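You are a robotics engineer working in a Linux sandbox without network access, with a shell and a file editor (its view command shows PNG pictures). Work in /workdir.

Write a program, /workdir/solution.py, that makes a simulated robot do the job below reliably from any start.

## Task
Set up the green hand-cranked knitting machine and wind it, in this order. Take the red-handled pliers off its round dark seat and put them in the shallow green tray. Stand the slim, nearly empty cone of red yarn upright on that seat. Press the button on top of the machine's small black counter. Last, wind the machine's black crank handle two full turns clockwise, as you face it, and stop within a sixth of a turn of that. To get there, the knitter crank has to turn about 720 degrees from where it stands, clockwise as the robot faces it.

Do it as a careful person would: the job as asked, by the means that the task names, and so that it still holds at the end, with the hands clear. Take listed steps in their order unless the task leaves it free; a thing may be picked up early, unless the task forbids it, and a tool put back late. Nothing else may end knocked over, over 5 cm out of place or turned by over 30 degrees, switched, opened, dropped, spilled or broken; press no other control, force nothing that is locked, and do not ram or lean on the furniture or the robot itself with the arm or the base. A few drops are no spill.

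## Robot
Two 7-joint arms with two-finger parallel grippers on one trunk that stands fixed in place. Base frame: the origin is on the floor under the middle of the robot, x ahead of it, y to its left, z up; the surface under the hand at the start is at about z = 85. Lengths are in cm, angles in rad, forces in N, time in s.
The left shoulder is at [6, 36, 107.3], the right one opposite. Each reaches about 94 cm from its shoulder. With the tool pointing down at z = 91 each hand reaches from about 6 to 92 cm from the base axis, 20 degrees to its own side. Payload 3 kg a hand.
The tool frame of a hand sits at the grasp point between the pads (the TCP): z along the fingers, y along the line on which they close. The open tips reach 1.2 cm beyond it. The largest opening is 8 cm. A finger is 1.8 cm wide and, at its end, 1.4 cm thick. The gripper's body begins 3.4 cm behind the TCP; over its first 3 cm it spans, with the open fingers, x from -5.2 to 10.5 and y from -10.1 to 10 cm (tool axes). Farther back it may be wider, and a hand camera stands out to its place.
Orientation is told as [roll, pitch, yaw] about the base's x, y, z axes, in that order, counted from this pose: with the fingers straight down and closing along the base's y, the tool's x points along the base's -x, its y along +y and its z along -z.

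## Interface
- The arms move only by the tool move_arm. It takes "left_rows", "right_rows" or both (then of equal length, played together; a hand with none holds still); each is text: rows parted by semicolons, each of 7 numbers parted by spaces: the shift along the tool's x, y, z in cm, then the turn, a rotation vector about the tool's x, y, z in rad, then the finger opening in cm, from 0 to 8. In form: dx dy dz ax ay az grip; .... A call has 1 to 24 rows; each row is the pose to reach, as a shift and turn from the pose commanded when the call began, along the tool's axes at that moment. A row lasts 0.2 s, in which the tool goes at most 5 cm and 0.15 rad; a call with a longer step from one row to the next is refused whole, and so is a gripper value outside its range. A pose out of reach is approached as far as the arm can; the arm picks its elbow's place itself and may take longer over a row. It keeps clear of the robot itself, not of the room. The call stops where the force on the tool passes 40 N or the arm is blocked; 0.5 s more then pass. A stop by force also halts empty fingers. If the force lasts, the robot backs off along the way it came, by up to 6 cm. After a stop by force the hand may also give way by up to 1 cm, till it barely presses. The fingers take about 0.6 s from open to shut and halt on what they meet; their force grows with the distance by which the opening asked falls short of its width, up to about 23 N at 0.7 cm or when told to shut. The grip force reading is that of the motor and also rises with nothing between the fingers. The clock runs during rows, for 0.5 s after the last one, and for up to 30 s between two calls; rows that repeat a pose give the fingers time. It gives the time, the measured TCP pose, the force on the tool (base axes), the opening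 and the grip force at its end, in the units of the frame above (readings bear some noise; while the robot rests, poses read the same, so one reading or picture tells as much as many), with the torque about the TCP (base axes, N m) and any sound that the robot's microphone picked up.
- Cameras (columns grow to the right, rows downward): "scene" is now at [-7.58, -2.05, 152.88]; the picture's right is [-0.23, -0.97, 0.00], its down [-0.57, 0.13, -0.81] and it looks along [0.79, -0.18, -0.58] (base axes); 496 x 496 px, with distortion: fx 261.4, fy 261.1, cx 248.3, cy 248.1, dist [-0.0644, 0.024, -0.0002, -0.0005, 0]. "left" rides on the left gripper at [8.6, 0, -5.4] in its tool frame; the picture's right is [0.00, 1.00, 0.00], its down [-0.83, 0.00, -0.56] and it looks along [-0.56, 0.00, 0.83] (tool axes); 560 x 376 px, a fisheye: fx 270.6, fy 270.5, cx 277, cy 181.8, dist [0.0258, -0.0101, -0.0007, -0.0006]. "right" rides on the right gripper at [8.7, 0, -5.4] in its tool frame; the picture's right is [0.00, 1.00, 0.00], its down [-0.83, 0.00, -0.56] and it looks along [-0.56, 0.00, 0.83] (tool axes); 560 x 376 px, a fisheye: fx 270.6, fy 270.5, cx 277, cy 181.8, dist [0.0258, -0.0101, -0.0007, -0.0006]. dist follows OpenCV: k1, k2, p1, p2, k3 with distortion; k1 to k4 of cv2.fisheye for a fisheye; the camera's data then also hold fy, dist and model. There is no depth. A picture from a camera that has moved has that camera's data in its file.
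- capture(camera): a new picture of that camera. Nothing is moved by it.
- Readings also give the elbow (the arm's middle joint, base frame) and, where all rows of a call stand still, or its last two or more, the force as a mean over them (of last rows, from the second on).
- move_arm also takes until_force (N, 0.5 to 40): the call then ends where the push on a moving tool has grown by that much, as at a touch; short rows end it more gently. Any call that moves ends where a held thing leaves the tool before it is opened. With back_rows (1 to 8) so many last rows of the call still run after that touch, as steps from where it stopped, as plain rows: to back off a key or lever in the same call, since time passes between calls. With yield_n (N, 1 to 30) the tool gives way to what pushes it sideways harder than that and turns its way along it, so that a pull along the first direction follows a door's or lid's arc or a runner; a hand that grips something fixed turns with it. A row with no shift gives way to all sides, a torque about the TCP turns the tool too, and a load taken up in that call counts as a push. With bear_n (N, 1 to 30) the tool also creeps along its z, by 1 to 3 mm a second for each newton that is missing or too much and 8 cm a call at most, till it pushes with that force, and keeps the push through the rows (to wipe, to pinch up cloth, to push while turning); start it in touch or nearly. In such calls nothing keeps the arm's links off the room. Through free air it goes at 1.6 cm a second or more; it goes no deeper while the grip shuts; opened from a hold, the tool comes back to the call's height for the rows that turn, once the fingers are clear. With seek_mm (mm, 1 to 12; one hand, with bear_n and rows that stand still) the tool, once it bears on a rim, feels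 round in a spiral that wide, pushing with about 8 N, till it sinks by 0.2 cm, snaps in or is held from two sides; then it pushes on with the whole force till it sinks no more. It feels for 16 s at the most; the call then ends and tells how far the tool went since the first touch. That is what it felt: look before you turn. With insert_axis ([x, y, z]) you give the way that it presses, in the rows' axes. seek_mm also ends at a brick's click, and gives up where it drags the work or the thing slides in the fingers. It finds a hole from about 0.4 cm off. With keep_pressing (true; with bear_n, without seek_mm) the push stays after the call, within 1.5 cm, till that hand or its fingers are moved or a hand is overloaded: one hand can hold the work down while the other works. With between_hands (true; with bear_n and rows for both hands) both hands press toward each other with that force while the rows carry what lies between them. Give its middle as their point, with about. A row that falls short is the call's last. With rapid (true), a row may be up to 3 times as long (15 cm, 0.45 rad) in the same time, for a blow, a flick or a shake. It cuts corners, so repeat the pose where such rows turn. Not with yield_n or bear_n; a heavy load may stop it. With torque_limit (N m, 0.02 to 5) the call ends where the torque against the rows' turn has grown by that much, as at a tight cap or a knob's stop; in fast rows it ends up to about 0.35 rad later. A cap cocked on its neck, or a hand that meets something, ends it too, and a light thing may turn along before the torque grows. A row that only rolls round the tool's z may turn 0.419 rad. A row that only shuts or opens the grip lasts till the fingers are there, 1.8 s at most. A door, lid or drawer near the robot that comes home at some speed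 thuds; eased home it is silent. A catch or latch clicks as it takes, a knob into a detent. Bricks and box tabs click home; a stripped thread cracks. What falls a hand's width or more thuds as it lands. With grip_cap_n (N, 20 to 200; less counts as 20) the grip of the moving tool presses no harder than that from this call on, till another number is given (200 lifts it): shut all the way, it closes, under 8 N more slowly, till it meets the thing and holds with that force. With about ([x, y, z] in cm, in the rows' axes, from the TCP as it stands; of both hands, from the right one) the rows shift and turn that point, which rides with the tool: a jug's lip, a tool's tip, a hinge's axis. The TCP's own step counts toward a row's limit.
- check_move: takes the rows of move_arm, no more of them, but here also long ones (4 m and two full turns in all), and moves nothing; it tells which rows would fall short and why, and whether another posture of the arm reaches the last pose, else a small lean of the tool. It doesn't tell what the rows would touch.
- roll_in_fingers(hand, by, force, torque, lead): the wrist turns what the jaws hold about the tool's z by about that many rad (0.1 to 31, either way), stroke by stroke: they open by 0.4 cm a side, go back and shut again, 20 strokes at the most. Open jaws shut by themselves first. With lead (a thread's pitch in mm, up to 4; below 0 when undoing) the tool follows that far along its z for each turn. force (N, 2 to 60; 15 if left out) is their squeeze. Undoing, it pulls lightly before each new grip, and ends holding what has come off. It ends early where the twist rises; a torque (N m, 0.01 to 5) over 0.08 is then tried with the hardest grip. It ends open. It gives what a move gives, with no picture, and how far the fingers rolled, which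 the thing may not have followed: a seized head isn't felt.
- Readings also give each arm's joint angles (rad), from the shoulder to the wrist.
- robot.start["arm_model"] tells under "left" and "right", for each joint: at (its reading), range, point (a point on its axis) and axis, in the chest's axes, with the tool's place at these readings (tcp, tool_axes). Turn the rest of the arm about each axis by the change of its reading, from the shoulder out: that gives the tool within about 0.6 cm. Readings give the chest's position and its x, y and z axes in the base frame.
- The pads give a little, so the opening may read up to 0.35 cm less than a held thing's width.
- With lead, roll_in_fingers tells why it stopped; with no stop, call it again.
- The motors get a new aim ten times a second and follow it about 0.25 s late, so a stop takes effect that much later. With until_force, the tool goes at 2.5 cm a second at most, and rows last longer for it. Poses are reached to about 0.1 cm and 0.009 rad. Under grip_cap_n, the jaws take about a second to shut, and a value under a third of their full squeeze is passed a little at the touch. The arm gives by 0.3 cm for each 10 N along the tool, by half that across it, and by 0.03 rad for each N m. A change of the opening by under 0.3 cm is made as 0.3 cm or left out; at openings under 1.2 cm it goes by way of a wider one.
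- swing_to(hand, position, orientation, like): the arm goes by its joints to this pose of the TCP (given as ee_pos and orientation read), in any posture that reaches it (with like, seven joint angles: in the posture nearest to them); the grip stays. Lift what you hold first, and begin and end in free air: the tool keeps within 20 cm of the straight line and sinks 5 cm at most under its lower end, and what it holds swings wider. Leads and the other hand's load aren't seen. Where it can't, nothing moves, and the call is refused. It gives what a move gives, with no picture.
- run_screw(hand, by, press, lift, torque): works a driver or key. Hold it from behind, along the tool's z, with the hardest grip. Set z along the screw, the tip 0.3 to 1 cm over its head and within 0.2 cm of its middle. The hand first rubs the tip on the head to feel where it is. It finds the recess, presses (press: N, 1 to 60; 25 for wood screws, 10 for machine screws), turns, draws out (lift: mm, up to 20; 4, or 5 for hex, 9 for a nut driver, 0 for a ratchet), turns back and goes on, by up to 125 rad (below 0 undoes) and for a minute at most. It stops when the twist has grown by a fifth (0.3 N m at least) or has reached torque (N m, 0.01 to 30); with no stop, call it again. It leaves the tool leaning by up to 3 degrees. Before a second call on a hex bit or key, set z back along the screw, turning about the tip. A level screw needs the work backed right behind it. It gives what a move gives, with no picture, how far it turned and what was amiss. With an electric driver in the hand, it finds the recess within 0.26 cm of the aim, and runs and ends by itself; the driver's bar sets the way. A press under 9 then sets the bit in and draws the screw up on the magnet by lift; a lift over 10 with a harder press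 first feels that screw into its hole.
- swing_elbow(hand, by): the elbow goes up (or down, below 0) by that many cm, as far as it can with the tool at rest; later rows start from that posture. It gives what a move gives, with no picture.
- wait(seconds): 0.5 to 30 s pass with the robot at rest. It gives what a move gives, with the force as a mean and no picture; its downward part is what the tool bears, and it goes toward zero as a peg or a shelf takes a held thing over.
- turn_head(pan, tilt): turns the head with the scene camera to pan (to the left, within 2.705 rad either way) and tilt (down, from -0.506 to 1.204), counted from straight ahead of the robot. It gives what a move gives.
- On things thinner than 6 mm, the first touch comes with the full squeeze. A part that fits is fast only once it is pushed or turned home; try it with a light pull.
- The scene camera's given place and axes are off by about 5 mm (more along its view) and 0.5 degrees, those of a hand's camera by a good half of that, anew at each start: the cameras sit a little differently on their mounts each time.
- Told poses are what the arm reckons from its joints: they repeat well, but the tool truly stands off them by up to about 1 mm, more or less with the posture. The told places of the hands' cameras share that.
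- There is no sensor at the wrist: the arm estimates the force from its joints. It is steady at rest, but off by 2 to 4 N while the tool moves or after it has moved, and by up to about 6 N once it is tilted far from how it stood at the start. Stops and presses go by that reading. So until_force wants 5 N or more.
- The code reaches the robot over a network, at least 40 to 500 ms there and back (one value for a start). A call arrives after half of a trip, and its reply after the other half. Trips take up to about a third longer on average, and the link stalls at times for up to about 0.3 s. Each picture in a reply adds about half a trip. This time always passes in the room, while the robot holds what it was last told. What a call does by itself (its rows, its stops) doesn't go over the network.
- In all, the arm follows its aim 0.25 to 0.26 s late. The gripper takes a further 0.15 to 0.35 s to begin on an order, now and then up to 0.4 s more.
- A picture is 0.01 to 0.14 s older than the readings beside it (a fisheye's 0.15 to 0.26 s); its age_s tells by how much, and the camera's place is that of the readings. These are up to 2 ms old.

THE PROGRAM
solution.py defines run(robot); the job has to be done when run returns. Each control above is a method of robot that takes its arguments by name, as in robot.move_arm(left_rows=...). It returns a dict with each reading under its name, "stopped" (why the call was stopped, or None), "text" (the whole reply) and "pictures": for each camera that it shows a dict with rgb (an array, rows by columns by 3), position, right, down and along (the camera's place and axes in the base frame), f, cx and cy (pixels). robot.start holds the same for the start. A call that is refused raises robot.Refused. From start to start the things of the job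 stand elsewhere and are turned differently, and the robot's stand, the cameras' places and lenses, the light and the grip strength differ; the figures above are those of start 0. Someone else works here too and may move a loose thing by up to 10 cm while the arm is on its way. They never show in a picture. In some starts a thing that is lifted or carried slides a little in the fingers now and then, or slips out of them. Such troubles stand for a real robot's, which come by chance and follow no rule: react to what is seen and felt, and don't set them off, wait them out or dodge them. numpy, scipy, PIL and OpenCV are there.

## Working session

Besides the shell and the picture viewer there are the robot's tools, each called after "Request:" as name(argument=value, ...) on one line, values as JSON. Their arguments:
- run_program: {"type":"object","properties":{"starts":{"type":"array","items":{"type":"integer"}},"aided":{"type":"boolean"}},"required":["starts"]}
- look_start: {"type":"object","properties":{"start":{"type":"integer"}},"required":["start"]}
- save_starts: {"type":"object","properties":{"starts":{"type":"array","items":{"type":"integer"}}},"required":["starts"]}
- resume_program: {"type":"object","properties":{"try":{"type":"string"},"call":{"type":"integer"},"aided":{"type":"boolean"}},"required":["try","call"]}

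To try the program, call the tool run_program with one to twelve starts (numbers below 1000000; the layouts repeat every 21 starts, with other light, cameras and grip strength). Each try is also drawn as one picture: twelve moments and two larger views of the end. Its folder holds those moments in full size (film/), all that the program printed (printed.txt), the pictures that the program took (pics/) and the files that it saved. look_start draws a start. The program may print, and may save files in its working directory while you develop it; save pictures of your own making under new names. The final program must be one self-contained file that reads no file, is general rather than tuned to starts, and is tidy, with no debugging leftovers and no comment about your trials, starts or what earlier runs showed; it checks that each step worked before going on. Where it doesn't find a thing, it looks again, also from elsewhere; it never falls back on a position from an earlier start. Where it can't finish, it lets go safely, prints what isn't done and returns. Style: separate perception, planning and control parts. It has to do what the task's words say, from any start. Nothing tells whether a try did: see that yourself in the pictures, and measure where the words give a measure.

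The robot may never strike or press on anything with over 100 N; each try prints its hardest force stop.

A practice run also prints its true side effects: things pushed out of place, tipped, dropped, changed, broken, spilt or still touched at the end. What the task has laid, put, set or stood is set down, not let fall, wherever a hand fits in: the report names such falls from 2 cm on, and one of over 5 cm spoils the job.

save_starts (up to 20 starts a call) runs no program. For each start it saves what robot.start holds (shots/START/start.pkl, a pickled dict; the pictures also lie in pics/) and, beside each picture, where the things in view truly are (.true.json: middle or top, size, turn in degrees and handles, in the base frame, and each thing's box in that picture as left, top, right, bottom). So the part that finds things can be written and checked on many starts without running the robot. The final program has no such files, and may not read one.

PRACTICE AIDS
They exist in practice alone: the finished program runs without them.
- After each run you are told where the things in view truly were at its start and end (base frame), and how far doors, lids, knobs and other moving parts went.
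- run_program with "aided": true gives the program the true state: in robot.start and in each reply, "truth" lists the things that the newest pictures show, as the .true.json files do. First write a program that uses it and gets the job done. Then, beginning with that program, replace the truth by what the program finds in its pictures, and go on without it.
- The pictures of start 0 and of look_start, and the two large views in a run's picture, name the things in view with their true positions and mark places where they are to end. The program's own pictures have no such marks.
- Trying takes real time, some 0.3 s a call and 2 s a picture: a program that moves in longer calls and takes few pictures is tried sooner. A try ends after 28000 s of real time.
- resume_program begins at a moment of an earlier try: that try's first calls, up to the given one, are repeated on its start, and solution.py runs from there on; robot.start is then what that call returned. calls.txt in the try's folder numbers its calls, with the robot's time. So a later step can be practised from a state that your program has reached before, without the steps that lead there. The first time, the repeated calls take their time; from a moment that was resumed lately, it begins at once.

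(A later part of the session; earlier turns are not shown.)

```bash
cd /workdir && cat > dev/log.sh <<'P'
#!/bin/bash
# usage: log.sh run from to  (filters)
grep -v "true knitter" runs/$1/printed.txt | cut -c1-190 | awk -v a=$2 -v b=$3 '/^   #[0-9]+/{n=substr($1,2)+0} n>=a && n<=b'
P
chmod +x dev/log.sh; dev/log.sh 008_start19 5 42 | grep -v "true nearly"
```

```text
   #5 swing_to r n=1 t=8.3 p=[33.69, -53.08, 127.04] o=[-0.002, -0.003, -0.551] F=[1.3, 0.8, 0.1] gap=7.99/0.0 q=[-0.53 -0.7  -0.01  2.2  -0.01  1.64  0.01] d=0.02
   #6 turn_head r n=1 t=9.6 p=[33.71, -53.04, 127.05] o=[-0.004, -0.004, -0.549] F=[1.3, 0.7, 0.2] gap=7.99/0.1
   #7 capture scene
      true pliers [78.0, -14.9, 87.9] -171.0 1 None
spot cone [ 43.13 -43.9   85.  ] yaw 0 up 1.00
spot tray [35.83 16.62 85.  ] yaw 75 up 1.00
   #8 swing_to l n=1 t=12.4 p=[44.93, 40.8, 143.48] o=[0.583, -0.323, -1.0] F=[-0.4, 1.9, 0.4] gap=7.99/0.0 q=[-0.12 -0.74 -0.    2.04 -0.    1.19 -1.02] d=0.01
   #9 swing_to l n=1 t=14.8 p=[40.67, 24.94, 163.74] o=[1.281, 0.469, -2.002] F=[0.2, 2.1, -0.5] gap=7.99/0.1 q=[ 0.27 -0.78  0.02  1.87  0.02  0.73 -2.06] d=0.01
   #10 swing_to l n=1 t=16.8 p=[65.57, 5.53, 141.89] o=[0.817, 0.878, -2.662] F=[-1.1, 2.1, 0.9] gap=7.99/0.1 q=[ 0.48 -0.09 -0.    1.78 -0.02  0.33 -2.57] d=0.01
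   #11 swing_to l n=1 t=18.8 p=[69.81, -13.33, 104.3] o=[-0.005, 0.921, 2.478] F=[1.5, 0.9, 0.0] gap=7.99/0.1 q=[ 0.62  0.59  0.02  1.69 -0.18 -0.07 -2.99] d=0.14
   #12 capture left
      true pliers [78.0, -14.9, 87.9] -171.0 1 None
refine_machine  -> (True, '[ 76.38 -15.08  85.  ] yaw 0 up 1.00') (0.0s)
spot pliers [ 78.15 -15.76  87.9 ] yaw -171 up 1.00
best_plan  0 -> ('right', array([ 0.78,  0.62, -0.63,  1.54,  0.41,  0.9 , -0.11]), [], 3) (1.1s)
   #13 swing_to l n=1 t=23.1 p=[70.7, 15.56, 132.96] o=[0.801, 0.469, -2.236] F=[0.5, 1.8, -0.3] gap=7.99/0.1 q=[ 0.32 -0.04 -0.01  1.83 -0.1   0.45 -2.06] d=0.08
   #14 swing_to l n=1 t=25.2 p=[48.69, 35.33, 148.76] o=[0.852, -0.241, -1.23] F=[1.1, 2.1, -0.4] gap=7.99/0.0 q=[-0.13 -0.69  0.11  1.98 -0.03  0.97 -1.13] d=0.02
   #15 swing_to l n=1 t=28.3 p=[33.74, 52.91, 127.0] o=[0.002, -0.002, 0.552] F=[0.6, -0.1, -0.4] gap=7.99/0.0 q=[-0.54 -0.7  -0.    2.2  -0.    1.64  0.01] d=0.01
   #16 swing_to r n=1 t=30.5 p=[31.61, -29.25, 118.76] o=[0.252, 0.248, 0.266] F=[1.4, 1.2, 0.1] gap=7.99/0.1 q=[ 0.1  -0.75 -0.01  2.42  0.2   1.76 -0.13] d=0.00
   #17 swing_to r n=1 t=32.4 p=[14.09, -16.77, 113.1] o=[0.604, 0.398, 1.135] F=[0.7, 0.0, -0.4] gap=7.99/0.1 q=[ 0.72 -0.81 -0.    2.63  0.42  1.89 -0.28] d=0.01
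   #18 swing_to r n=1 t=34.4 p=[46.09, -8.92, 110.57] o=[0.464, 0.188, 0.55] F=[0.9, 1.8, -2.0] gap=7.99/0.0 q=[ 0.7  -0.09 -0.26  2.09  0.42  1.4  -0.2 ] d=0.05
   #19 swing_to r n=1 t=36.3 p=[76.62, -16.09, 100.5] o=[-0.002, -0.204, 0.161] F=[0.3, -0.2, 0.5] gap=7.99/0.1 q=[ 0.75  0.61 -0.59  1.54  0.38  0.9  -0.09] d=0.03
   #20 move_arm r n=1 t=37.2 p=[76.51, -15.93, 100.4] o=[0.007, -0.216, 0.159] F=[0.9, -0.4, -0.6] gap=7.99/0.2
   #21 capture right
      true pliers [78.0, -14.9, 87.9] -171.0 1 None
spot pliers [ 78.34 -15.59  87.9 ] yaw -171 up 1.00
   #22 move_arm r n=4 t=38.9 p=[77.61, -15.77, 92.64] o=[-0.003, -0.211, 0.155] F=[0.6, 0.2, 0.9] gap=7.99/0.1
   #23 capture right
      true pliers [78.0, -14.9, 87.9] -171.0 1 None
spot pliers [ 78.53 -15.5   87.9 ] yaw -171 up 1.00
   #24 move_arm r n=9 t=41.6 p=[78.19, -15.55, 88.57] o=[-0.003, -0.211, 0.155] F=[1.7, 0.1, 0.3] gap=7.99/0.1
   #25 move_arm r n=2 t=43.5 p=[78.19, -15.52, 88.52] o=[-0.003, -0.211, 0.155] F=[1.5, 0.5, 0.4] gap=4.91/36.7
grasp right pliers  -> True (0.1s)
   #26 move_arm r n=3 t=44.9 p=[78.18, -15.51, 91.58] o=[-0.003, -0.209, 0.155] F=[0.8, 1.1, -2.2] gap=4.91/37.0
   #27 move_arm r n=24 t=50.3 p=[39.49, 12.46, 91.7] o=[0.004, -0.206, 0.845] F=[1.3, -0.5, -1.7] gap=4.91/36.9
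   #28 move_arm r n=3 t=51.5 p=[34.63, 16.2, 91.51] o=[-0.004, -0.209, 0.932] F=[2.3, 1.1, -3.6] gap=4.91/36.2
   #29 capture right
      true pliers [33.9, 16.6, 90.9] -126.0 1 None
spot tray [34.69 14.7  85.  ] yaw 74 up 1.00
   #30 move_arm r n=1 t=52.7 p=[34.53, 16.18, 91.6] o=[-0.004, -0.209, 0.932] F=[1.5, 0.1, -2.4] gap=4.91/37.5
   #31 move_arm r n=3 t=53.9 p=[33.55, 14.25, 91.58] o=[0.0, -0.216, 0.917] F=[1.2, 0.5, -2.7] gap=4.91/36.5
   #32 move_arm r n=4 t=56.5 p=[33.48, 14.3, 87.99] o=[0.0, -0.209, 0.907] F=[0.9, 0.5, -1.4] gap=4.91/37.2 STOP stopped in row 4 (right hand): the force on the tool changed by as much as wa
   #33 move_arm r n=13 t=57.6 p=[33.5, 14.32, 87.97] o=[0.0, -0.211, 0.906] F=[1.0, 1.5, -0.8] gap=4.91/37.1 STOP stopped in row 2 (right hand): the force on the tool changed by as much as w
carry right pliers  -> True (0.2s)
   #34 move_arm r n=2 t=59.1 p=[33.5, 14.31, 87.97] o=[0.0, -0.211, 0.908] F=[0.7, 0.9, -0.1] gap=6.23/0.1
   #35 move_arm r n=6 t=60.9 p=[32.76, 13.32, 99.79] o=[-0.002, -0.209, 0.908] F=[1.4, 0.3, 0.3] gap=6.23/0.0
   #36 move_arm r n=2 t=62.4 p=[32.77, 13.3, 99.82] o=[0.007, -0.206, 0.906] F=[1.5, -0.5, 0.7] gap=7.99/0.0
let_go right pliers -> None (0.0s)
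   #37 capture right
      true pliers [32.8, 14.7, 87.5] -127.0 10 None
spot pliers [34.07 15.19 86.2 ] yaw -128 up 1.00
spot tray [35.16 15.92 85.  ] yaw 75 up 1.00
best_plan  0 -> ('right', array([ 0.88, -0.09, -0.28,  2.44, -1.05,  1.9 , -0.65]), [], 3) (1.1s)
   #38 swing_to r n=1 t=65.5 p=[39.98, -10.97, 97.42] o=[-0.29, 0.574, 1.276] F=[1.8, -0.3, -0.1] gap=7.99/0.1 q=[ 1.27 -0.02 -0.43  2.36 -0.54  1.26 -0.23] d=0.11
   #39 swing_to r n=1 t=67.3 p=[43.07, -33.99, 108.61] o=[0.012, 1.447, 1.583] F=[0.1, -1.6, 0.4] gap=7.99/0.0 q=[ 0.94 -0.09 -0.33  2.44 -1.05  1.91 -0.65] d=0.06
   #40 move_arm r n=1 t=68.1 p=[43.19, -34.0, 108.63] o=[0.005, 1.449, 1.576] F=[0.8, -2.1, 1.4] gap=7.99/0.0
   #41 capture right
      true pliers [32.8, 14.7, 87.5] -127.0 10 None
spot cone [ 41.87 -44.48  85.  ] yaw 0 up 1.00
   #42 move_arm r n=5 t=70.0 p=[41.87, -38.01, 99.63] o=[-0.007, 1.454, 1.564] F=[0.7, -2.5, 2.2] gap=7.99/0.0
```

```bash
cd /workdir && dev/log.sh 008_start3 5 66 | grep -v "true nearly"
```

```text
   #5 swing_to r n=1 t=8.4 p=[33.72, -53.05, 127.08] o=[0.002, 0.002, -0.545] F=[-0.7, -0.3, -1.5] gap=7.99/0.1 q=[-0.53 -0.7  -0.01  2.2  -0.01  1.64  0.  ] d=0.02
   #6 turn_head r n=1 t=9.8 p=[33.69, -52.97, 127.06] o=[0.0, 0.0, -0.553] F=[0.0, -0.9, -0.2] gap=7.99/0.0
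   #7 capture scene
      true pliers [96.8, 25.1, 87.9] 90.0 1 None
spot cone [65.43  4.04 85.  ] yaw 0 up 1.00
spot tray [74.76 50.2  85.  ] yaw -179 up 1.00
   #8 swing_to l n=1 t=13.3 p=[69.05, 48.86, 121.33] o=[0.459, 0.016, -1.36] F=[0.5, 2.1, -0.3] gap=7.99/0.1 q=[-0.2  -0.01  0.01  1.86 -0.03  0.83 -1.55] d=0.01
   #9 swing_to l n=1 t=16.2 p=[88.92, 23.61, 104.3] o=[-0.002, 0.918, 2.992] F=[-0.1, 2.1, 2.0] gap=7.99/0.0 q=[ 0.14  0.69  0.01  1.53 -0.02  0.01 -3.12] d=0.02
   #10 capture left
      true pliers [96.8, 25.1, 87.9] 90.0 1 None
refine_machine  -> (True, '[95.85 25.   85.  ] yaw -1 up 1.00') (0.0s)
spot pliers [95.81 25.2  87.9 ] yaw 90 up 1.00
best_plan  0 -> None (0.1s)
best_plan  0 -> ('left', array([-0.17,  0.93,  0.21,  1.08,  0.71,  0.69,  1.75]), [], 4) (1.1s)
   #11 swing_to l n=1 t=25.2 p=[92.28, 34.51, 98.96] o=[-0.079, 0.824, 2.271] F=[-0.6, 2.3, 0.6] gap=7.99/0.1 q=[-0.16  0.93  0.18  1.08  0.74  0.69  1.74] d=0.03
   #12 move_arm l n=1 t=26.1 p=[92.4, 34.49, 98.96] o=[-0.069, 0.817, 2.265] F=[-0.4, 1.6, 1.0] gap=7.99/0.1
   #13 capture left
      true pliers [96.8, 25.1, 87.9] 90.0 1 None
spot pliers [95.87 25.29 87.9 ] yaw 90 up 1.00
   #14 move_arm l n=4 t=27.8 p=[94.48, 32.63, 92.35] o=[-0.085, 0.813, 2.262] F=[0.1, 2.4, 0.6] gap=7.99/0.1
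   #15 capture left
      true pliers [96.8, 25.1, 87.9] 90.0 1 None
spot pliers [95.81 25.22 87.9 ] yaw 90 up 1.00
   #16 move_arm l n=8 t=30.4 p=[95.48, 31.47, 88.83] o=[-0.077, 0.818, 2.269] F=[0.3, 2.3, 0.3] gap=7.99/0.0
   #17 move_arm l n=2 t=32.4 p=[95.43, 31.45, 88.86] o=[-0.073, 0.82, 2.276] F=[1.3, 1.6, 0.1] gap=2.44/27.9
grasp left pliers  -> True (0.1s)
   #18 move_arm l n=8 t=34.7 p=[88.45, 31.8, 88.82] o=[-0.08, 0.822, 2.616] F=[0.1, 2.3, 0.7] gap=2.54/0.1
   #19 move_arm l n=2 t=36.1 p=[88.46, 31.8, 88.84] o=[-0.07, 0.826, 2.623] F=[0.0, 2.0, 0.7] gap=6.24/0.1
   #20 move_arm l n=6 t=38.0 p=[84.45, 33.58, 98.86] o=[-0.066, 0.821, 2.628] F=[0.8, 3.3, -0.1] gap=6.24/0.0
   #21 move_arm l n=2 t=39.4 p=[84.48, 33.56, 98.91] o=[-0.068, 0.822, 2.629] F=[0.8, 3.1, 0.4] gap=7.99/0.1
let_go left pliers -> None (0.0s)
   #22 capture left
      true pliers [95.5, 29.1, 87.9] 153.0 1 None
spot pliers [94.95 28.45 87.9 ] yaw 153 up 1.00
best_plan  1 -> ('left', array([-0.38,  1.06,  0.77,  1.02, -0.54,  0.79, -3.41]), [], 3) (0.3s)
   #23 swing_to l n=1 t=44.5 p=[88.69, 24.32, 99.5] o=[-0.075, -0.707, -0.621] F=[-0.1, 2.2, 0.2] gap=7.99/0.1 q=[-0.26  0.84  0.51  1.33  0.19  0.49 -0.8 ] d=0.02
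   #24 swing_to l n=1 t=48.8 p=[91.82, 30.09, 99.84] o=[-0.002, 0.522, 2.667] F=[0.3, 1.7, -0.2] gap=7.99/0.0 q=[-0.37  1.05  0.75  1.01 -0.53  0.78 -3.41] d=0.02
   #25 move_arm l n=1 t=49.7 p=[91.81, 30.09, 99.83] o=[0.0, 0.522, 2.658] F=[-0.2, 1.8, 0.1] gap=7.99/0.0
   #26 capture left
      true pliers [95.5, 29.1, 87.9] 153.0 1 None
spot pliers [94.93 28.47 87.9 ] yaw 153 up 1.00
   #27 move_arm l n=4 t=51.4 p=[93.53, 29.08, 92.42] o=[0.0, 0.524, 2.667] F=[0.3, 0.8, 0.8] gap=7.99/0.0
   #28 capture left
      true pliers [95.5, 29.1, 87.9] 153.0 1 None
spot pliers [94.91 28.56 87.9 ] yaw 153 up 1.00
   #29 move_arm l n=8 t=54.0 p=[94.4, 28.9, 88.7] o=[0.0, 0.524, 2.667] F=[0.8, 2.4, 0.4] gap=7.99/0.1
   #30 move_arm l n=2 t=56.1 p=[94.39, 28.87, 88.68] o=[-0.002, 0.522, 2.667] F=[1.1, 2.3, 0.5] gap=4.79/27.8
grasp left pliers  -> True (0.1s)
   #31 move_arm l n=2 t=57.4 p=[94.42, 28.86, 91.62] o=[0.0, 0.52, 2.667] F=[0.9, 1.2, -2.6] gap=4.79/26.9
   #32 move_arm l n=15 t=61.0 p=[74.18, 50.17, 91.52] o=[0.008, 0.529, -3.122] F=[2.0, 1.4, -3.0] gap=4.79/28.3
   #33 capture left
      true pliers [75.0, 50.9, 90.7] -179.0 1 None
spot tray None
   #34 move_arm l n=4 t=62.8 p=[74.21, 50.27, 99.52] o=[0.007, 0.527, -3.122] F=[0.5, 1.4, -2.4] gap=4.79/27.9
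rise left 8 -> None (0.0s)
   #35 capture left
      true pliers [75.1, 51.0, 98.7] -179.0 1 None
spot tray None
   #36 move_arm l n=4 t=64.5 p=[74.18, 50.17, 107.41] o=[0.007, 0.527, -3.124] F=[-0.1, 2.1, -1.9] gap=4.79/28.2
rise left 8 -> None (0.0s)
   #37 capture left
      true pliers [75.0, 50.9, 106.6] -179.0 1 None
spot tray None
   #38 move_arm l n=11 t=67.6 p=[74.25, 50.28, 91.65] o=[0.007, 0.529, -3.125] F=[0.7, 1.8, -2.4] gap=4.79/27.8
   #39 move_arm l n=11 t=70.5 p=[74.17, 50.15, 91.71] o=[-0.001, 0.527, -3.129] F=[1.1, 2.1, -2.3] gap=4.79/27.2
   #40 capture left
      true pliers [75.0, 50.9, 90.9] -178.0 1 None
spot tray None
   #41 move_arm l n=4 t=72.2 p=[74.1, 50.13, 99.69] o=[-0.002, 0.525, -3.128] F=[0.8, 0.8, -2.9] gap=4.79/27.4
rise left 8 -> None (0.0s)
   #42 capture left
      true pliers [75.0, 50.9, 98.9] -178.0 1 None
spot tray None
   #43 move_arm l n=4 t=73.9 p=[74.18, 50.09, 107.77] o=[-0.004, 0.524, -3.129] F=[-0.2, 1.9, -3.4] gap=4.79/28.3
rise left 8 -> None (0.0s)
   #44 capture left
      true pliers [75.0, 50.8, 107.0] -178.0 1 None
spot tray None
   #45 move_arm l n=11 t=77.0 p=[74.21, 50.04, 91.55] o=[-0.004, 0.525, -3.129] F=[0.6, 2.3, -1.1] gap=4.79/28.2
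   #46 move_arm l n=11 t=79.9 p=[74.16, 50.26, 91.64] o=[-0.004, 0.524, -3.13] F=[0.9, 1.7, -1.1] gap=4.79/28.0
   #47 capture left
      true pliers [75.0, 51.0, 90.8] -178.0 1 None
spot tray None
   #48 move_arm l n=4 t=81.6 p=[74.17, 50.34, 99.64] o=[-0.002, 0.524, -3.127] F=[0.3, 0.6, -1.9] gap=4.79/28.1
rise left 8 -> None (0.0s)
   #49 capture left
      true pliers [75.0, 51.1, 98.9] -178.0 1 None
spot tray None
   #50 move_arm l n=4 t=83.3 p=[74.16, 50.33, 107.64] o=[-0.003, 0.523, -3.129] F=[0.7, 1.7, -3.4] gap=4.79/27.9
rise left 8 -> None (0.0s)
   #51 capture left
      true pliers [75.0, 51.0, 106.8] -178.0 1 None
spot tray None
   #52 move_arm l n=11 t=86.4 p=[74.14, 50.23, 91.72] o=[0.005, 0.524, -3.124] F=[0.5, 2.8, -1.9] gap=4.79/28.1
   #53 move_arm l n=11 t=89.2 p=[74.17, 50.26, 91.58] o=[-0.004, 0.522, -3.129] F=[0.5, 3.0, -2.0] gap=4.79/27.8
   #54 capture left
      true pliers [75.0, 51.0, 90.8] -178.0 1 None
spot tray None
   #55 move_arm l n=4 t=91.0 p=[74.21, 50.23, 99.58] o=[-0.004, 0.52, -3.129] F=[0.7, 1.5, -2.6] gap=4.79/27.7
rise left 8 -> None (0.0s)
   #56 capture left
      true pliers [75.1, 51.0, 98.8] -178.0 1 None
spot tray None
   #57 move_arm l n=4 t=92.8 p=[74.21, 50.19, 107.57] o=[-0.005, 0.52, -3.129] F=[0.6, 1.4, -3.6] gap=4.79/28.3
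rise left 8 -> None (0.0s)
   #58 capture left
      true pliers [75.0, 51.0, 106.8] -178.0 1 None
spot tray None
   #59 move_arm l n=11 t=96.0 p=[74.25, 50.17, 91.75] o=[-0.005, 0.522, -3.131] F=[0.5, 1.4, -3.0] gap=4.79/27.4
   #60 move_arm l n=11 t=98.8 p=[74.17, 50.17, 91.6] o=[-0.004, 0.522, -3.129] F=[1.1, 2.0, -3.3] gap=4.79/27.3
   #61 capture left
      true pliers [75.1, 50.9, 90.8] -178.0 1 None
spot tray None
   #62 move_arm l n=4 t=100.5 p=[74.13, 50.2, 99.61] o=[0.005, 0.52, -3.124] F=[1.4, 1.8, -2.4] gap=4.79/27.9
rise left 8 -> None (0.0s)
   #63 capture left
      true pliers [75.0, 51.0, 98.8] -178.0 2 None
spot tray None
   #64 move_arm l n=4 t=102.2 p=[74.11, 50.29, 107.54] o=[0.005, 0.52, -3.124] F=[1.0, 1.8, -2.2] gap=4.79/27.9
rise left 8 -> None (0.0s)
   #65 capture left
      true pliers [75.0, 51.0, 106.8] -178.0 2 None
spot tray None
carry left pliers  -> False (0.9s)
   #66 move_arm l n=20 t=111.2 p=[74.2, 50.32, 88.5] o=[0.002, 0.527, -3.126] F=[0.5, 0.3, 1.4] gap=4.79/27.1 STOP stopped in row 20 (left hand): the force on the tool changed by as much as 
```

```bash
cd /workdir && ls runs/008_start3/pics | head -30; ls runs/008_start19/pics | head -20; cat dev/tile.py; dev/log.sh 008_start16 5 75 | grep -v "true nearly" | cut -c1-170
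```

```text
000_left.json
000_left.png
000_right.json
000_right.png
000_scene.json
000_scene.png
008_scene.json
008_scene.png
012_left.json
012_left.png
016_left.json
016_left.png
018_left.json
018_left.png
027_left.json
027_left.png
033_left.json
033_left.png
035_left.json
035_left.png
041_left.json
041_left.png
044_left.json
044_left.png
046_left.json
046_left.png
050_left.json
050_left.png
052_left.json
052_left.png
000_left.json
000_left.png
000_right.json
000_right.png
000_scene.json
000_scene.png
008_scene.json
008_scene.png
014_left.json
014_left.png
026_right.json
026_right.png
028_right.json
028_right.png
036_right.json
036_right.png
046_right.json
046_right.png
051_right.json
051_right.png
import sys,cv2,numpy as np
o,cols,sc=sys.argv[1],int(sys.argv[2]),float(sys.argv[3]); ims=[]
for f in sys.argv[4:]:
    im=cv2.resize(cv2.imread(f),None,fx=sc,fy=sc,interpolation=cv2.INTER_CUBIC if sc>1 else cv2.INTER_AREA); cv2.putText(im,f.split('/')[-1][:-4],(4,14),0,0.5,(0,255,255),1); ims.append(im)
H=max(i.shape[0] for i in ims);W=max(i.shape[1] for i in ims)
ims=[np.pad(i,((0,H-i.shape[0]),(0,W-i.shape[1]),(0,0))) for i in ims]
while len(ims)%cols: ims.append(ims[0]*0)
cv2.imwrite(o,np.vstack([np.hstack(ims[i:i+cols]) for i in range(0,len(ims),cols)]))
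   #5 swing_to r n=1 t=8.1 p=[33.72, -53.0, 126.99] o=[0.004, 0.0, -0.548] F=[-2.0, 0.6, -1.0] gap=8.0/0.0 q=[-0.53 -0.7  -0.01  2.2  -0.01  1.64  0.01] d=0.02
   #6 turn_head r n=1 t=9.3 p=[33.71, -53.0, 126.99] o=[0.002, 0.0, -0.548] F=[-1.6, 0.6, -0.9] gap=8.0/0.0
   #7 capture scene
      true pliers [86.8, -4.9, 87.9] 90.0 1 None
spot cone [ 57.87 -13.47  85.  ] yaw 0 up 1.00
spot tray [54.38 27.23 85.  ] yaw 97 up 1.00
   #8 swing_to l n=1 t=12.6 p=[70.07, 37.46, 121.16] o=[0.456, 0.013, -1.539] F=[-1.4, -0.4, -0.3] gap=8.0/0.0 q=[-0.06 -0.01  0.04  1.87 -0.02  0.82 -1.55] d=0.04
   #9 swing_to l n=1 t=15.4 p=[79.02, -4.17, 104.38] o=[-0.004, 0.918, 2.636] F=[-1.6, 0.4, -1.6] gap=8.0/0.0 q=[ 0.46  0.67  0.03  1.55 -0.15 -0.   -3.02] d=0.11
   #10 capture left
      true pliers [86.8, -4.9, 87.9] 90.0 1 None
refine_machine  -> (True, '[86.1  -4.92 85.  ] yaw -0 up 1.00') (0.0s)
spot pliers [86.22 -5.06 87.9 ] yaw 89 up 1.00
best_plan  0 -> None (0.2s)
best_plan  0 -> ('left', array([ 0.69,  1.  , -0.69,  1.02,  1.2 ,  1.03,  1.87]), [], 4) (1.2s)
   #11 swing_to l n=1 t=21.2 p=[85.34, 8.1, 97.8] o=[0.109, -0.562, -0.635] F=[-0.6, -0.2, -0.3] gap=8.0/0.1 q=[ 0.57  0.83 -0.32  1.29  0.51  0.51 -0.56] d=0.01
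   #12 swing_to l n=1 t=25.3 p=[84.59, 4.31, 99.53] o=[0.002, 0.611, 2.039] F=[0.7, 1.9, 0.9] gap=8.0/0.2 q=[ 0.68  1.   -0.68  1.02  1.19  1.03  1.88] d=0.01
   #13 move_arm l n=1 t=26.1 p=[84.59, 4.31, 99.65] o=[0.002, 0.611, 2.037] F=[0.9, 1.2, 0.7] gap=8.0/0.1
   #14 capture left
      true pliers [86.8, -4.9, 87.9] 90.0 1 None
spot pliers [85.93 -5.16 87.9 ] yaw 90 up 1.00
   #15 move_arm l n=4 t=27.7 p=[85.18, 2.1, 92.19] o=[-0.007, 0.611, 2.04] F=[0.4, 0.5, -0.6] gap=8.0/0.1
   #16 capture left
      true pliers [86.8, -4.9, 87.9] 90.0 1 None
spot pliers [85.93 -5.33 87.9 ] yaw 90 up 1.00
   #17 move_arm l n=8 t=30.1 p=[85.77, 0.86, 88.79] o=[0.002, 0.607, 2.044] F=[0.6, 1.1, 0.0] gap=8.0/0.0
   #18 move_arm l n=2 t=32.2 p=[85.77, 0.88, 88.81] o=[-0.001, 0.612, 2.04] F=[1.3, 1.8, 1.6] gap=2.43/43.5
grasp left pliers  -> True (0.1s)
   #19 move_arm l n=8 t=34.5 p=[79.25, 3.72, 88.79] o=[-0.001, 0.607, 2.393] F=[1.0, 1.7, 0.6] gap=2.44/42.5
   #20 move_arm l n=2 t=35.9 p=[79.28, 3.64, 88.77] o=[-0.001, 0.607, 2.391] F=[0.2, 1.7, 0.0] gap=6.24/0.0
   #21 move_arm l n=6 t=37.7 p=[76.77, 5.95, 99.61] o=[-0.001, 0.605, 2.391] F=[-0.2, 1.5, -0.6] gap=6.24/0.0
   #22 move_arm l n=2 t=39.3 p=[76.78, 6.04, 99.67] o=[0.003, 0.611, 2.393] F=[-1.2, 1.1, -1.1] gap=8.0/0.0
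let_go left pliers -> None (0.0s)
   #23 capture left
      true pliers [84.4, -0.1, 87.9] 137.0 1 None
spot pliers [83.89 -0.97 87.9 ] yaw 137 up 1.00
best_plan  1 -> ('left', array([-0.08,  1.01,  0.85,  1.11, -0.68,  0.89, -3.23]), [], 3) (1.0s)
   #24 swing_to l n=1 t=44.8 p=[86.41, 19.16, 103.49] o=[-0.361, -0.335, 0.29] F=[-1.5, 0.4, 0.8] gap=8.0/0.1 q=[ 0.41  0.73 -0.34  1.26  0.56  0.78  0.11] d=0.01
   #25 swing_to l n=1 t=47.9 p=[82.17, 7.59, 94.48] o=[0.276, -0.145, -1.916] F=[-0.6, 0.3, -0.3] gap=8.0/0.0 q=[ 0.17  0.87  0.26  1.19 -0.06  0.83 -1.55] d=0.00
   #26 swing_to l n=1 t=51.8 p=[81.72, 0.99, 100.11] o=[0.0, 0.421, 2.387] F=[-2.0, 0.1, -1.1] gap=8.0/0.0 q=[-0.08  1.    0.84  1.11 -0.68  0.88 -3.22] d=0.01
   #27 move_arm l n=1 t=52.6 p=[81.78, 0.99, 100.11] o=[0.0, 0.42, 2.379] F=[-1.3, 0.6, -1.2] gap=8.0/0.0
   #28 capture left
      true pliers [84.4, -0.1, 87.9] 137.0 1 None
spot pliers [83.83 -0.82 87.9 ] yaw 136 up 1.00
   #29 move_arm l n=4 t=54.3 p=[82.87, 0.16, 92.51] o=[0.002, 0.417, 2.387] F=[-0.5, 0.3, -0.1] gap=8.0/0.1
   #30 capture left
      true pliers [84.4, -0.1, 87.9] 137.0 1 None
spot pliers [83.94 -0.79 87.9 ] yaw 137 up 1.00
   #31 move_arm l n=8 t=56.7 p=[83.57, -0.51, 88.69] o=[0.002, 0.417, 2.387] F=[-1.1, 1.6, -0.6] gap=8.0/0.1
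   #32 move_arm l n=2 t=58.6 p=[83.59, -0.47, 88.69] o=[0.004, 0.417, 2.387] F=[-0.7, 1.8, -0.8] gap=4.88/43.2
grasp left pliers  -> True (0.1s)
   #33 move_arm l n=2 t=59.9 p=[83.63, -0.46, 91.59] o=[0.004, 0.416, 2.387] F=[-0.6, 0.6, -4.3] gap=4.88/43.0
   #34 move_arm l n=24 t=65.3 p=[58.68, 22.9, 91.56] o=[0.01, 0.42, -1.793] F=[-1.7, 1.4, -1.8] gap=4.71/35.3
   #35 move_arm l n=4 t=66.8 p=[54.42, 26.77, 91.76] o=[-0.006, 0.419, -1.444] F=[-1.9, 1.2, -1.9] gap=4.71/35.4
   #36 capture left
      true pliers [53.6, 27.1, 90.4] -82.0 8 None
spot tray None
   #37 move_arm l n=4 t=68.5 p=[54.36, 26.64, 99.68] o=[-0.007, 0.42, -1.445] F=[-1.9, 1.3, -1.2] gap=4.71/35.4
rise left 8 -> None (0.0s)
   #38 capture left
      true pliers [53.5, 26.9, 98.3] -82.0 8 None
spot tray None
   #39 move_arm l n=4 t=70.6 p=[54.37, 26.71, 107.7] o=[-0.005, 0.426, -1.445] F=[-1.7, 0.6, -1.3] gap=4.67/41.9
rise left 8 -> None (0.0s)
   #40 capture left
      true pliers [53.5, 27.0, 106.1] -82.0 12 None
spot tray None
   #41 move_arm l n=11 t=73.6 p=[54.45, 26.65, 91.65] o=[-0.003, 0.426, -1.445] F=[-3.2, -0.6, -2.7] gap=4.67/42.0
   #42 move_arm l n=11 t=76.4 p=[54.43, 26.69, 91.6] o=[-0.005, 0.417, -1.445] F=[-1.7, 1.0, -1.7] gap=4.67/41.8
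   #43 capture left
      true pliers [53.6, 27.0, 90.0] -82.0 14 None
spot tray [53.44 32.71 85.  ] yaw 95 up 1.00
   #44 move_arm l n=3 t=77.8 p=[54.4, 26.68, 95.66] o=[-0.005, 0.414, -1.436] F=[-2.8, -0.2, -2.1] gap=4.67/42.1
   #45 move_arm l n=4 t=79.3 p=[53.51, 32.22, 95.67] o=[0.005, 0.419, -1.478] F=[-2.0, 0.5, -2.0] gap=4.67/41.7
   #46 capture left
      true pliers [52.7, 32.6, 94.0] -85.0 14 None
spot tray None
   #47 move_arm l n=4 t=80.8 p=[53.52, 32.19, 103.67] o=[0.003, 0.419, -1.476] F=[-1.7, 1.3, -3.3] gap=4.67/42.2
rise left 8 -> None (0.0s)
   #48 capture left
      true pliers [52.7, 32.5, 102.0] -85.0 14 None
spot tray None
   #49 move_arm l n=4 t=82.4 p=[53.47, 32.15, 111.61] o=[0.003, 0.419, -1.476] F=[-2.3, -0.1, -3.6] gap=4.67/42.0
rise left 8 -> None (0.0s)
   #50 capture left
      true pliers [52.6, 32.5, 110.0] -85.0 14 None
spot tray None
   #51 move_arm l n=11 t=85.5 p=[53.49, 32.2, 95.72] o=[0.005, 0.419, -1.476] F=[-1.6, 0.6, -1.8] gap=4.67/42.0
   #52 move_arm l n=13 t=88.7 p=[53.53, 32.16, 95.58] o=[0.005, 0.419, -1.476] F=[-2.2, 0.5, -1.7] gap=4.67/42.1
   #53 capture left
      true pliers [52.7, 32.5, 94.0] -85.0 14 None
spot tray None
   #54 move_arm l n=4 t=90.3 p=[53.58, 32.17, 103.58] o=[-0.004, 0.417, -1.482] F=[-2.4, 0.1, -2.6] gap=4.67/42.4
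rise left 8 -> None (0.0s)
   #55 capture left
      true pliers [52.7, 32.5, 101.9] -85.0 15 None
spot tray None
   #56 move_arm l n=4 t=91.9 p=[53.51, 32.18, 111.56] o=[-0.004, 0.417, -1.482] F=[-2.4, -0.8, -3.3] gap=4.67/41.8
rise left 8 -> None (0.0s)
   #57 capture left
      true pliers [52.7, 32.5, 109.9] -85.0 15 None
spot tray None
   #58 move_arm l n=11 t=94.9 p=[53.56, 32.23, 95.6] o=[-0.002, 0.419, -1.482] F=[-2.8, 0.2, -2.2] gap=4.6/39.7
   #59 move_arm l n=13 t=98.1 p=[53.55, 32.15, 95.69] o=[-0.002, 0.417, -1.482] F=[-2.4, 0.6, -2.0] gap=4.6/40.3
   #60 capture left
      true pliers [52.7, 32.4, 93.9] -85.0 19 None
spot tray None
   #61 move_arm l n=4 t=99.7 p=[53.52, 32.18, 103.76] o=[-0.002, 0.417, -1.482] F=[-2.6, -0.6, -3.3] gap=4.6/40.4
rise left 8 -> None (0.0s)
   #62 capture left
      true pliers [52.7, 32.5, 101.9] -85.0 19 None
spot tray None
   #63 move_arm l n=4 t=101.3 p=[53.47, 32.17, 111.65] o=[-0.004, 0.417, -1.482] F=[-2.1, 0.0, -2.7] gap=4.6/40.1
rise left 8 -> None (0.0s)
   #64 capture left
      true pliers [52.6, 32.4, 109.8] -85.0 19 None
spot tray None
carry left pliers  -> False (1.1s)
   #65 move_arm l n=24 t=111.1 p=[53.64, 32.16, 90.21] o=[-0.005, 0.419, -1.482] F=[-1.3, 0.5, 0.2] gap=3.09/0.1 STOP stopped in row 23 (left hand): the held thing left t
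   #66 move_arm l n=24 t=112.3 p=[53.63, 32.17, 90.18] o=[-0.004, 0.419, -1.482] F=[-1.9, 0.5, 0.3] gap=0.0/33.7 STOP stopped in row 3 (left hand): the force on the tool 
put_down left pliers  -> None (0.0s)
   #67 move_arm l n=2 t=113.7 p=[53.62, 32.17, 90.19] o=[-0.004, 0.419, -1.482] F=[-1.8, 0.7, -0.2] gap=6.22/0.1
   #68 move_arm l n=6 t=115.5 p=[53.9, 29.69, 101.64] o=[-0.004, 0.419, -1.482] F=[-1.4, 0.4, -1.1] gap=6.22/0.0
   #69 move_arm l n=2 t=116.7 p=[53.89, 29.69, 101.63] o=[-0.004, 0.419, -1.482] F=[-1.5, 0.2, -1.0] gap=8.0/0.0
let_go left pliers -> None (0.0s)
   #70 capture left
      true pliers [52.9, 32.8, 88.2] -85.0 16 None
spot pliers [53.94 33.01 86.2 ] yaw -87 up 1.00
spot tray [54.1  27.29 85.  ] yaw 96 up 1.00
best_plan  2 -> ('left', array([-0.22, -0.11,  0.37,  2.43, -0.25,  0.81, -1.19]), [], 3) (0.6s)
   #71 swing_to l n=1 t=118.8 p=[53.59, 31.32, 99.15] o=[0.075, 0.208, -1.499] F=[-1.7, 0.4, 0.4] gap=8.0/0.0 q=[-0.18 -0.11  0.34  2.43 -0.25  0.81 -1.18] d=0.04
   #72 move_arm l n=1 t=119.7 p=[53.53, 31.41, 99.04] o=[0.065, 0.209, -1.501] F=[-1.6, 0.9, 0.8] gap=8.0/0.1
   #73 capture left
      true pliers [52.9, 32.8, 88.2] -85.0 16 None
spot pliers [53.94 32.49 86.2 ] yaw -85 up 1.00
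   #74 move_arm l n=4 t=121.4 p=[53.83, 31.71, 91.23] o=[0.07, 0.209, -1.471] F=[-0.7, -0.1, 0.3] gap=8.0/0.0
   #75 capture left
      true pliers [52.9, 32.8, 88.2] -85.0 16 None
spot pliers None
grasp left pliers  -> False (0.4s)
```

```bash
cd /workdir && ls runs/008_start16/pics/*.png | head -22 | xargs -n1 basename | tr '\n' ' '; python dev/tile.py dev/c1.png 3 0.9 runs/008_start3/pics/041_left.png runs/008_start3/pics/044_left.png runs/008_start3/pics/046_left.png runs/008_start19/pics/036_right.png runs/008_start19/pics/046_right.png $(ls runs/008_start16/pics/*.png | sed -n 11,14p)
```

```text
000_left.png 000_right.png 000_scene.png 008_scene.png 012_left.png 017_left.png 020_left.png 028_left.png 035_left.png 037_left.png 045_left.png 047_left.png 050_left.png 054_left.png 057_left.png 059_left.png 062_left.png 066_left.png 068_left.png 070_left.png 074_left.png 076_left.png 
```

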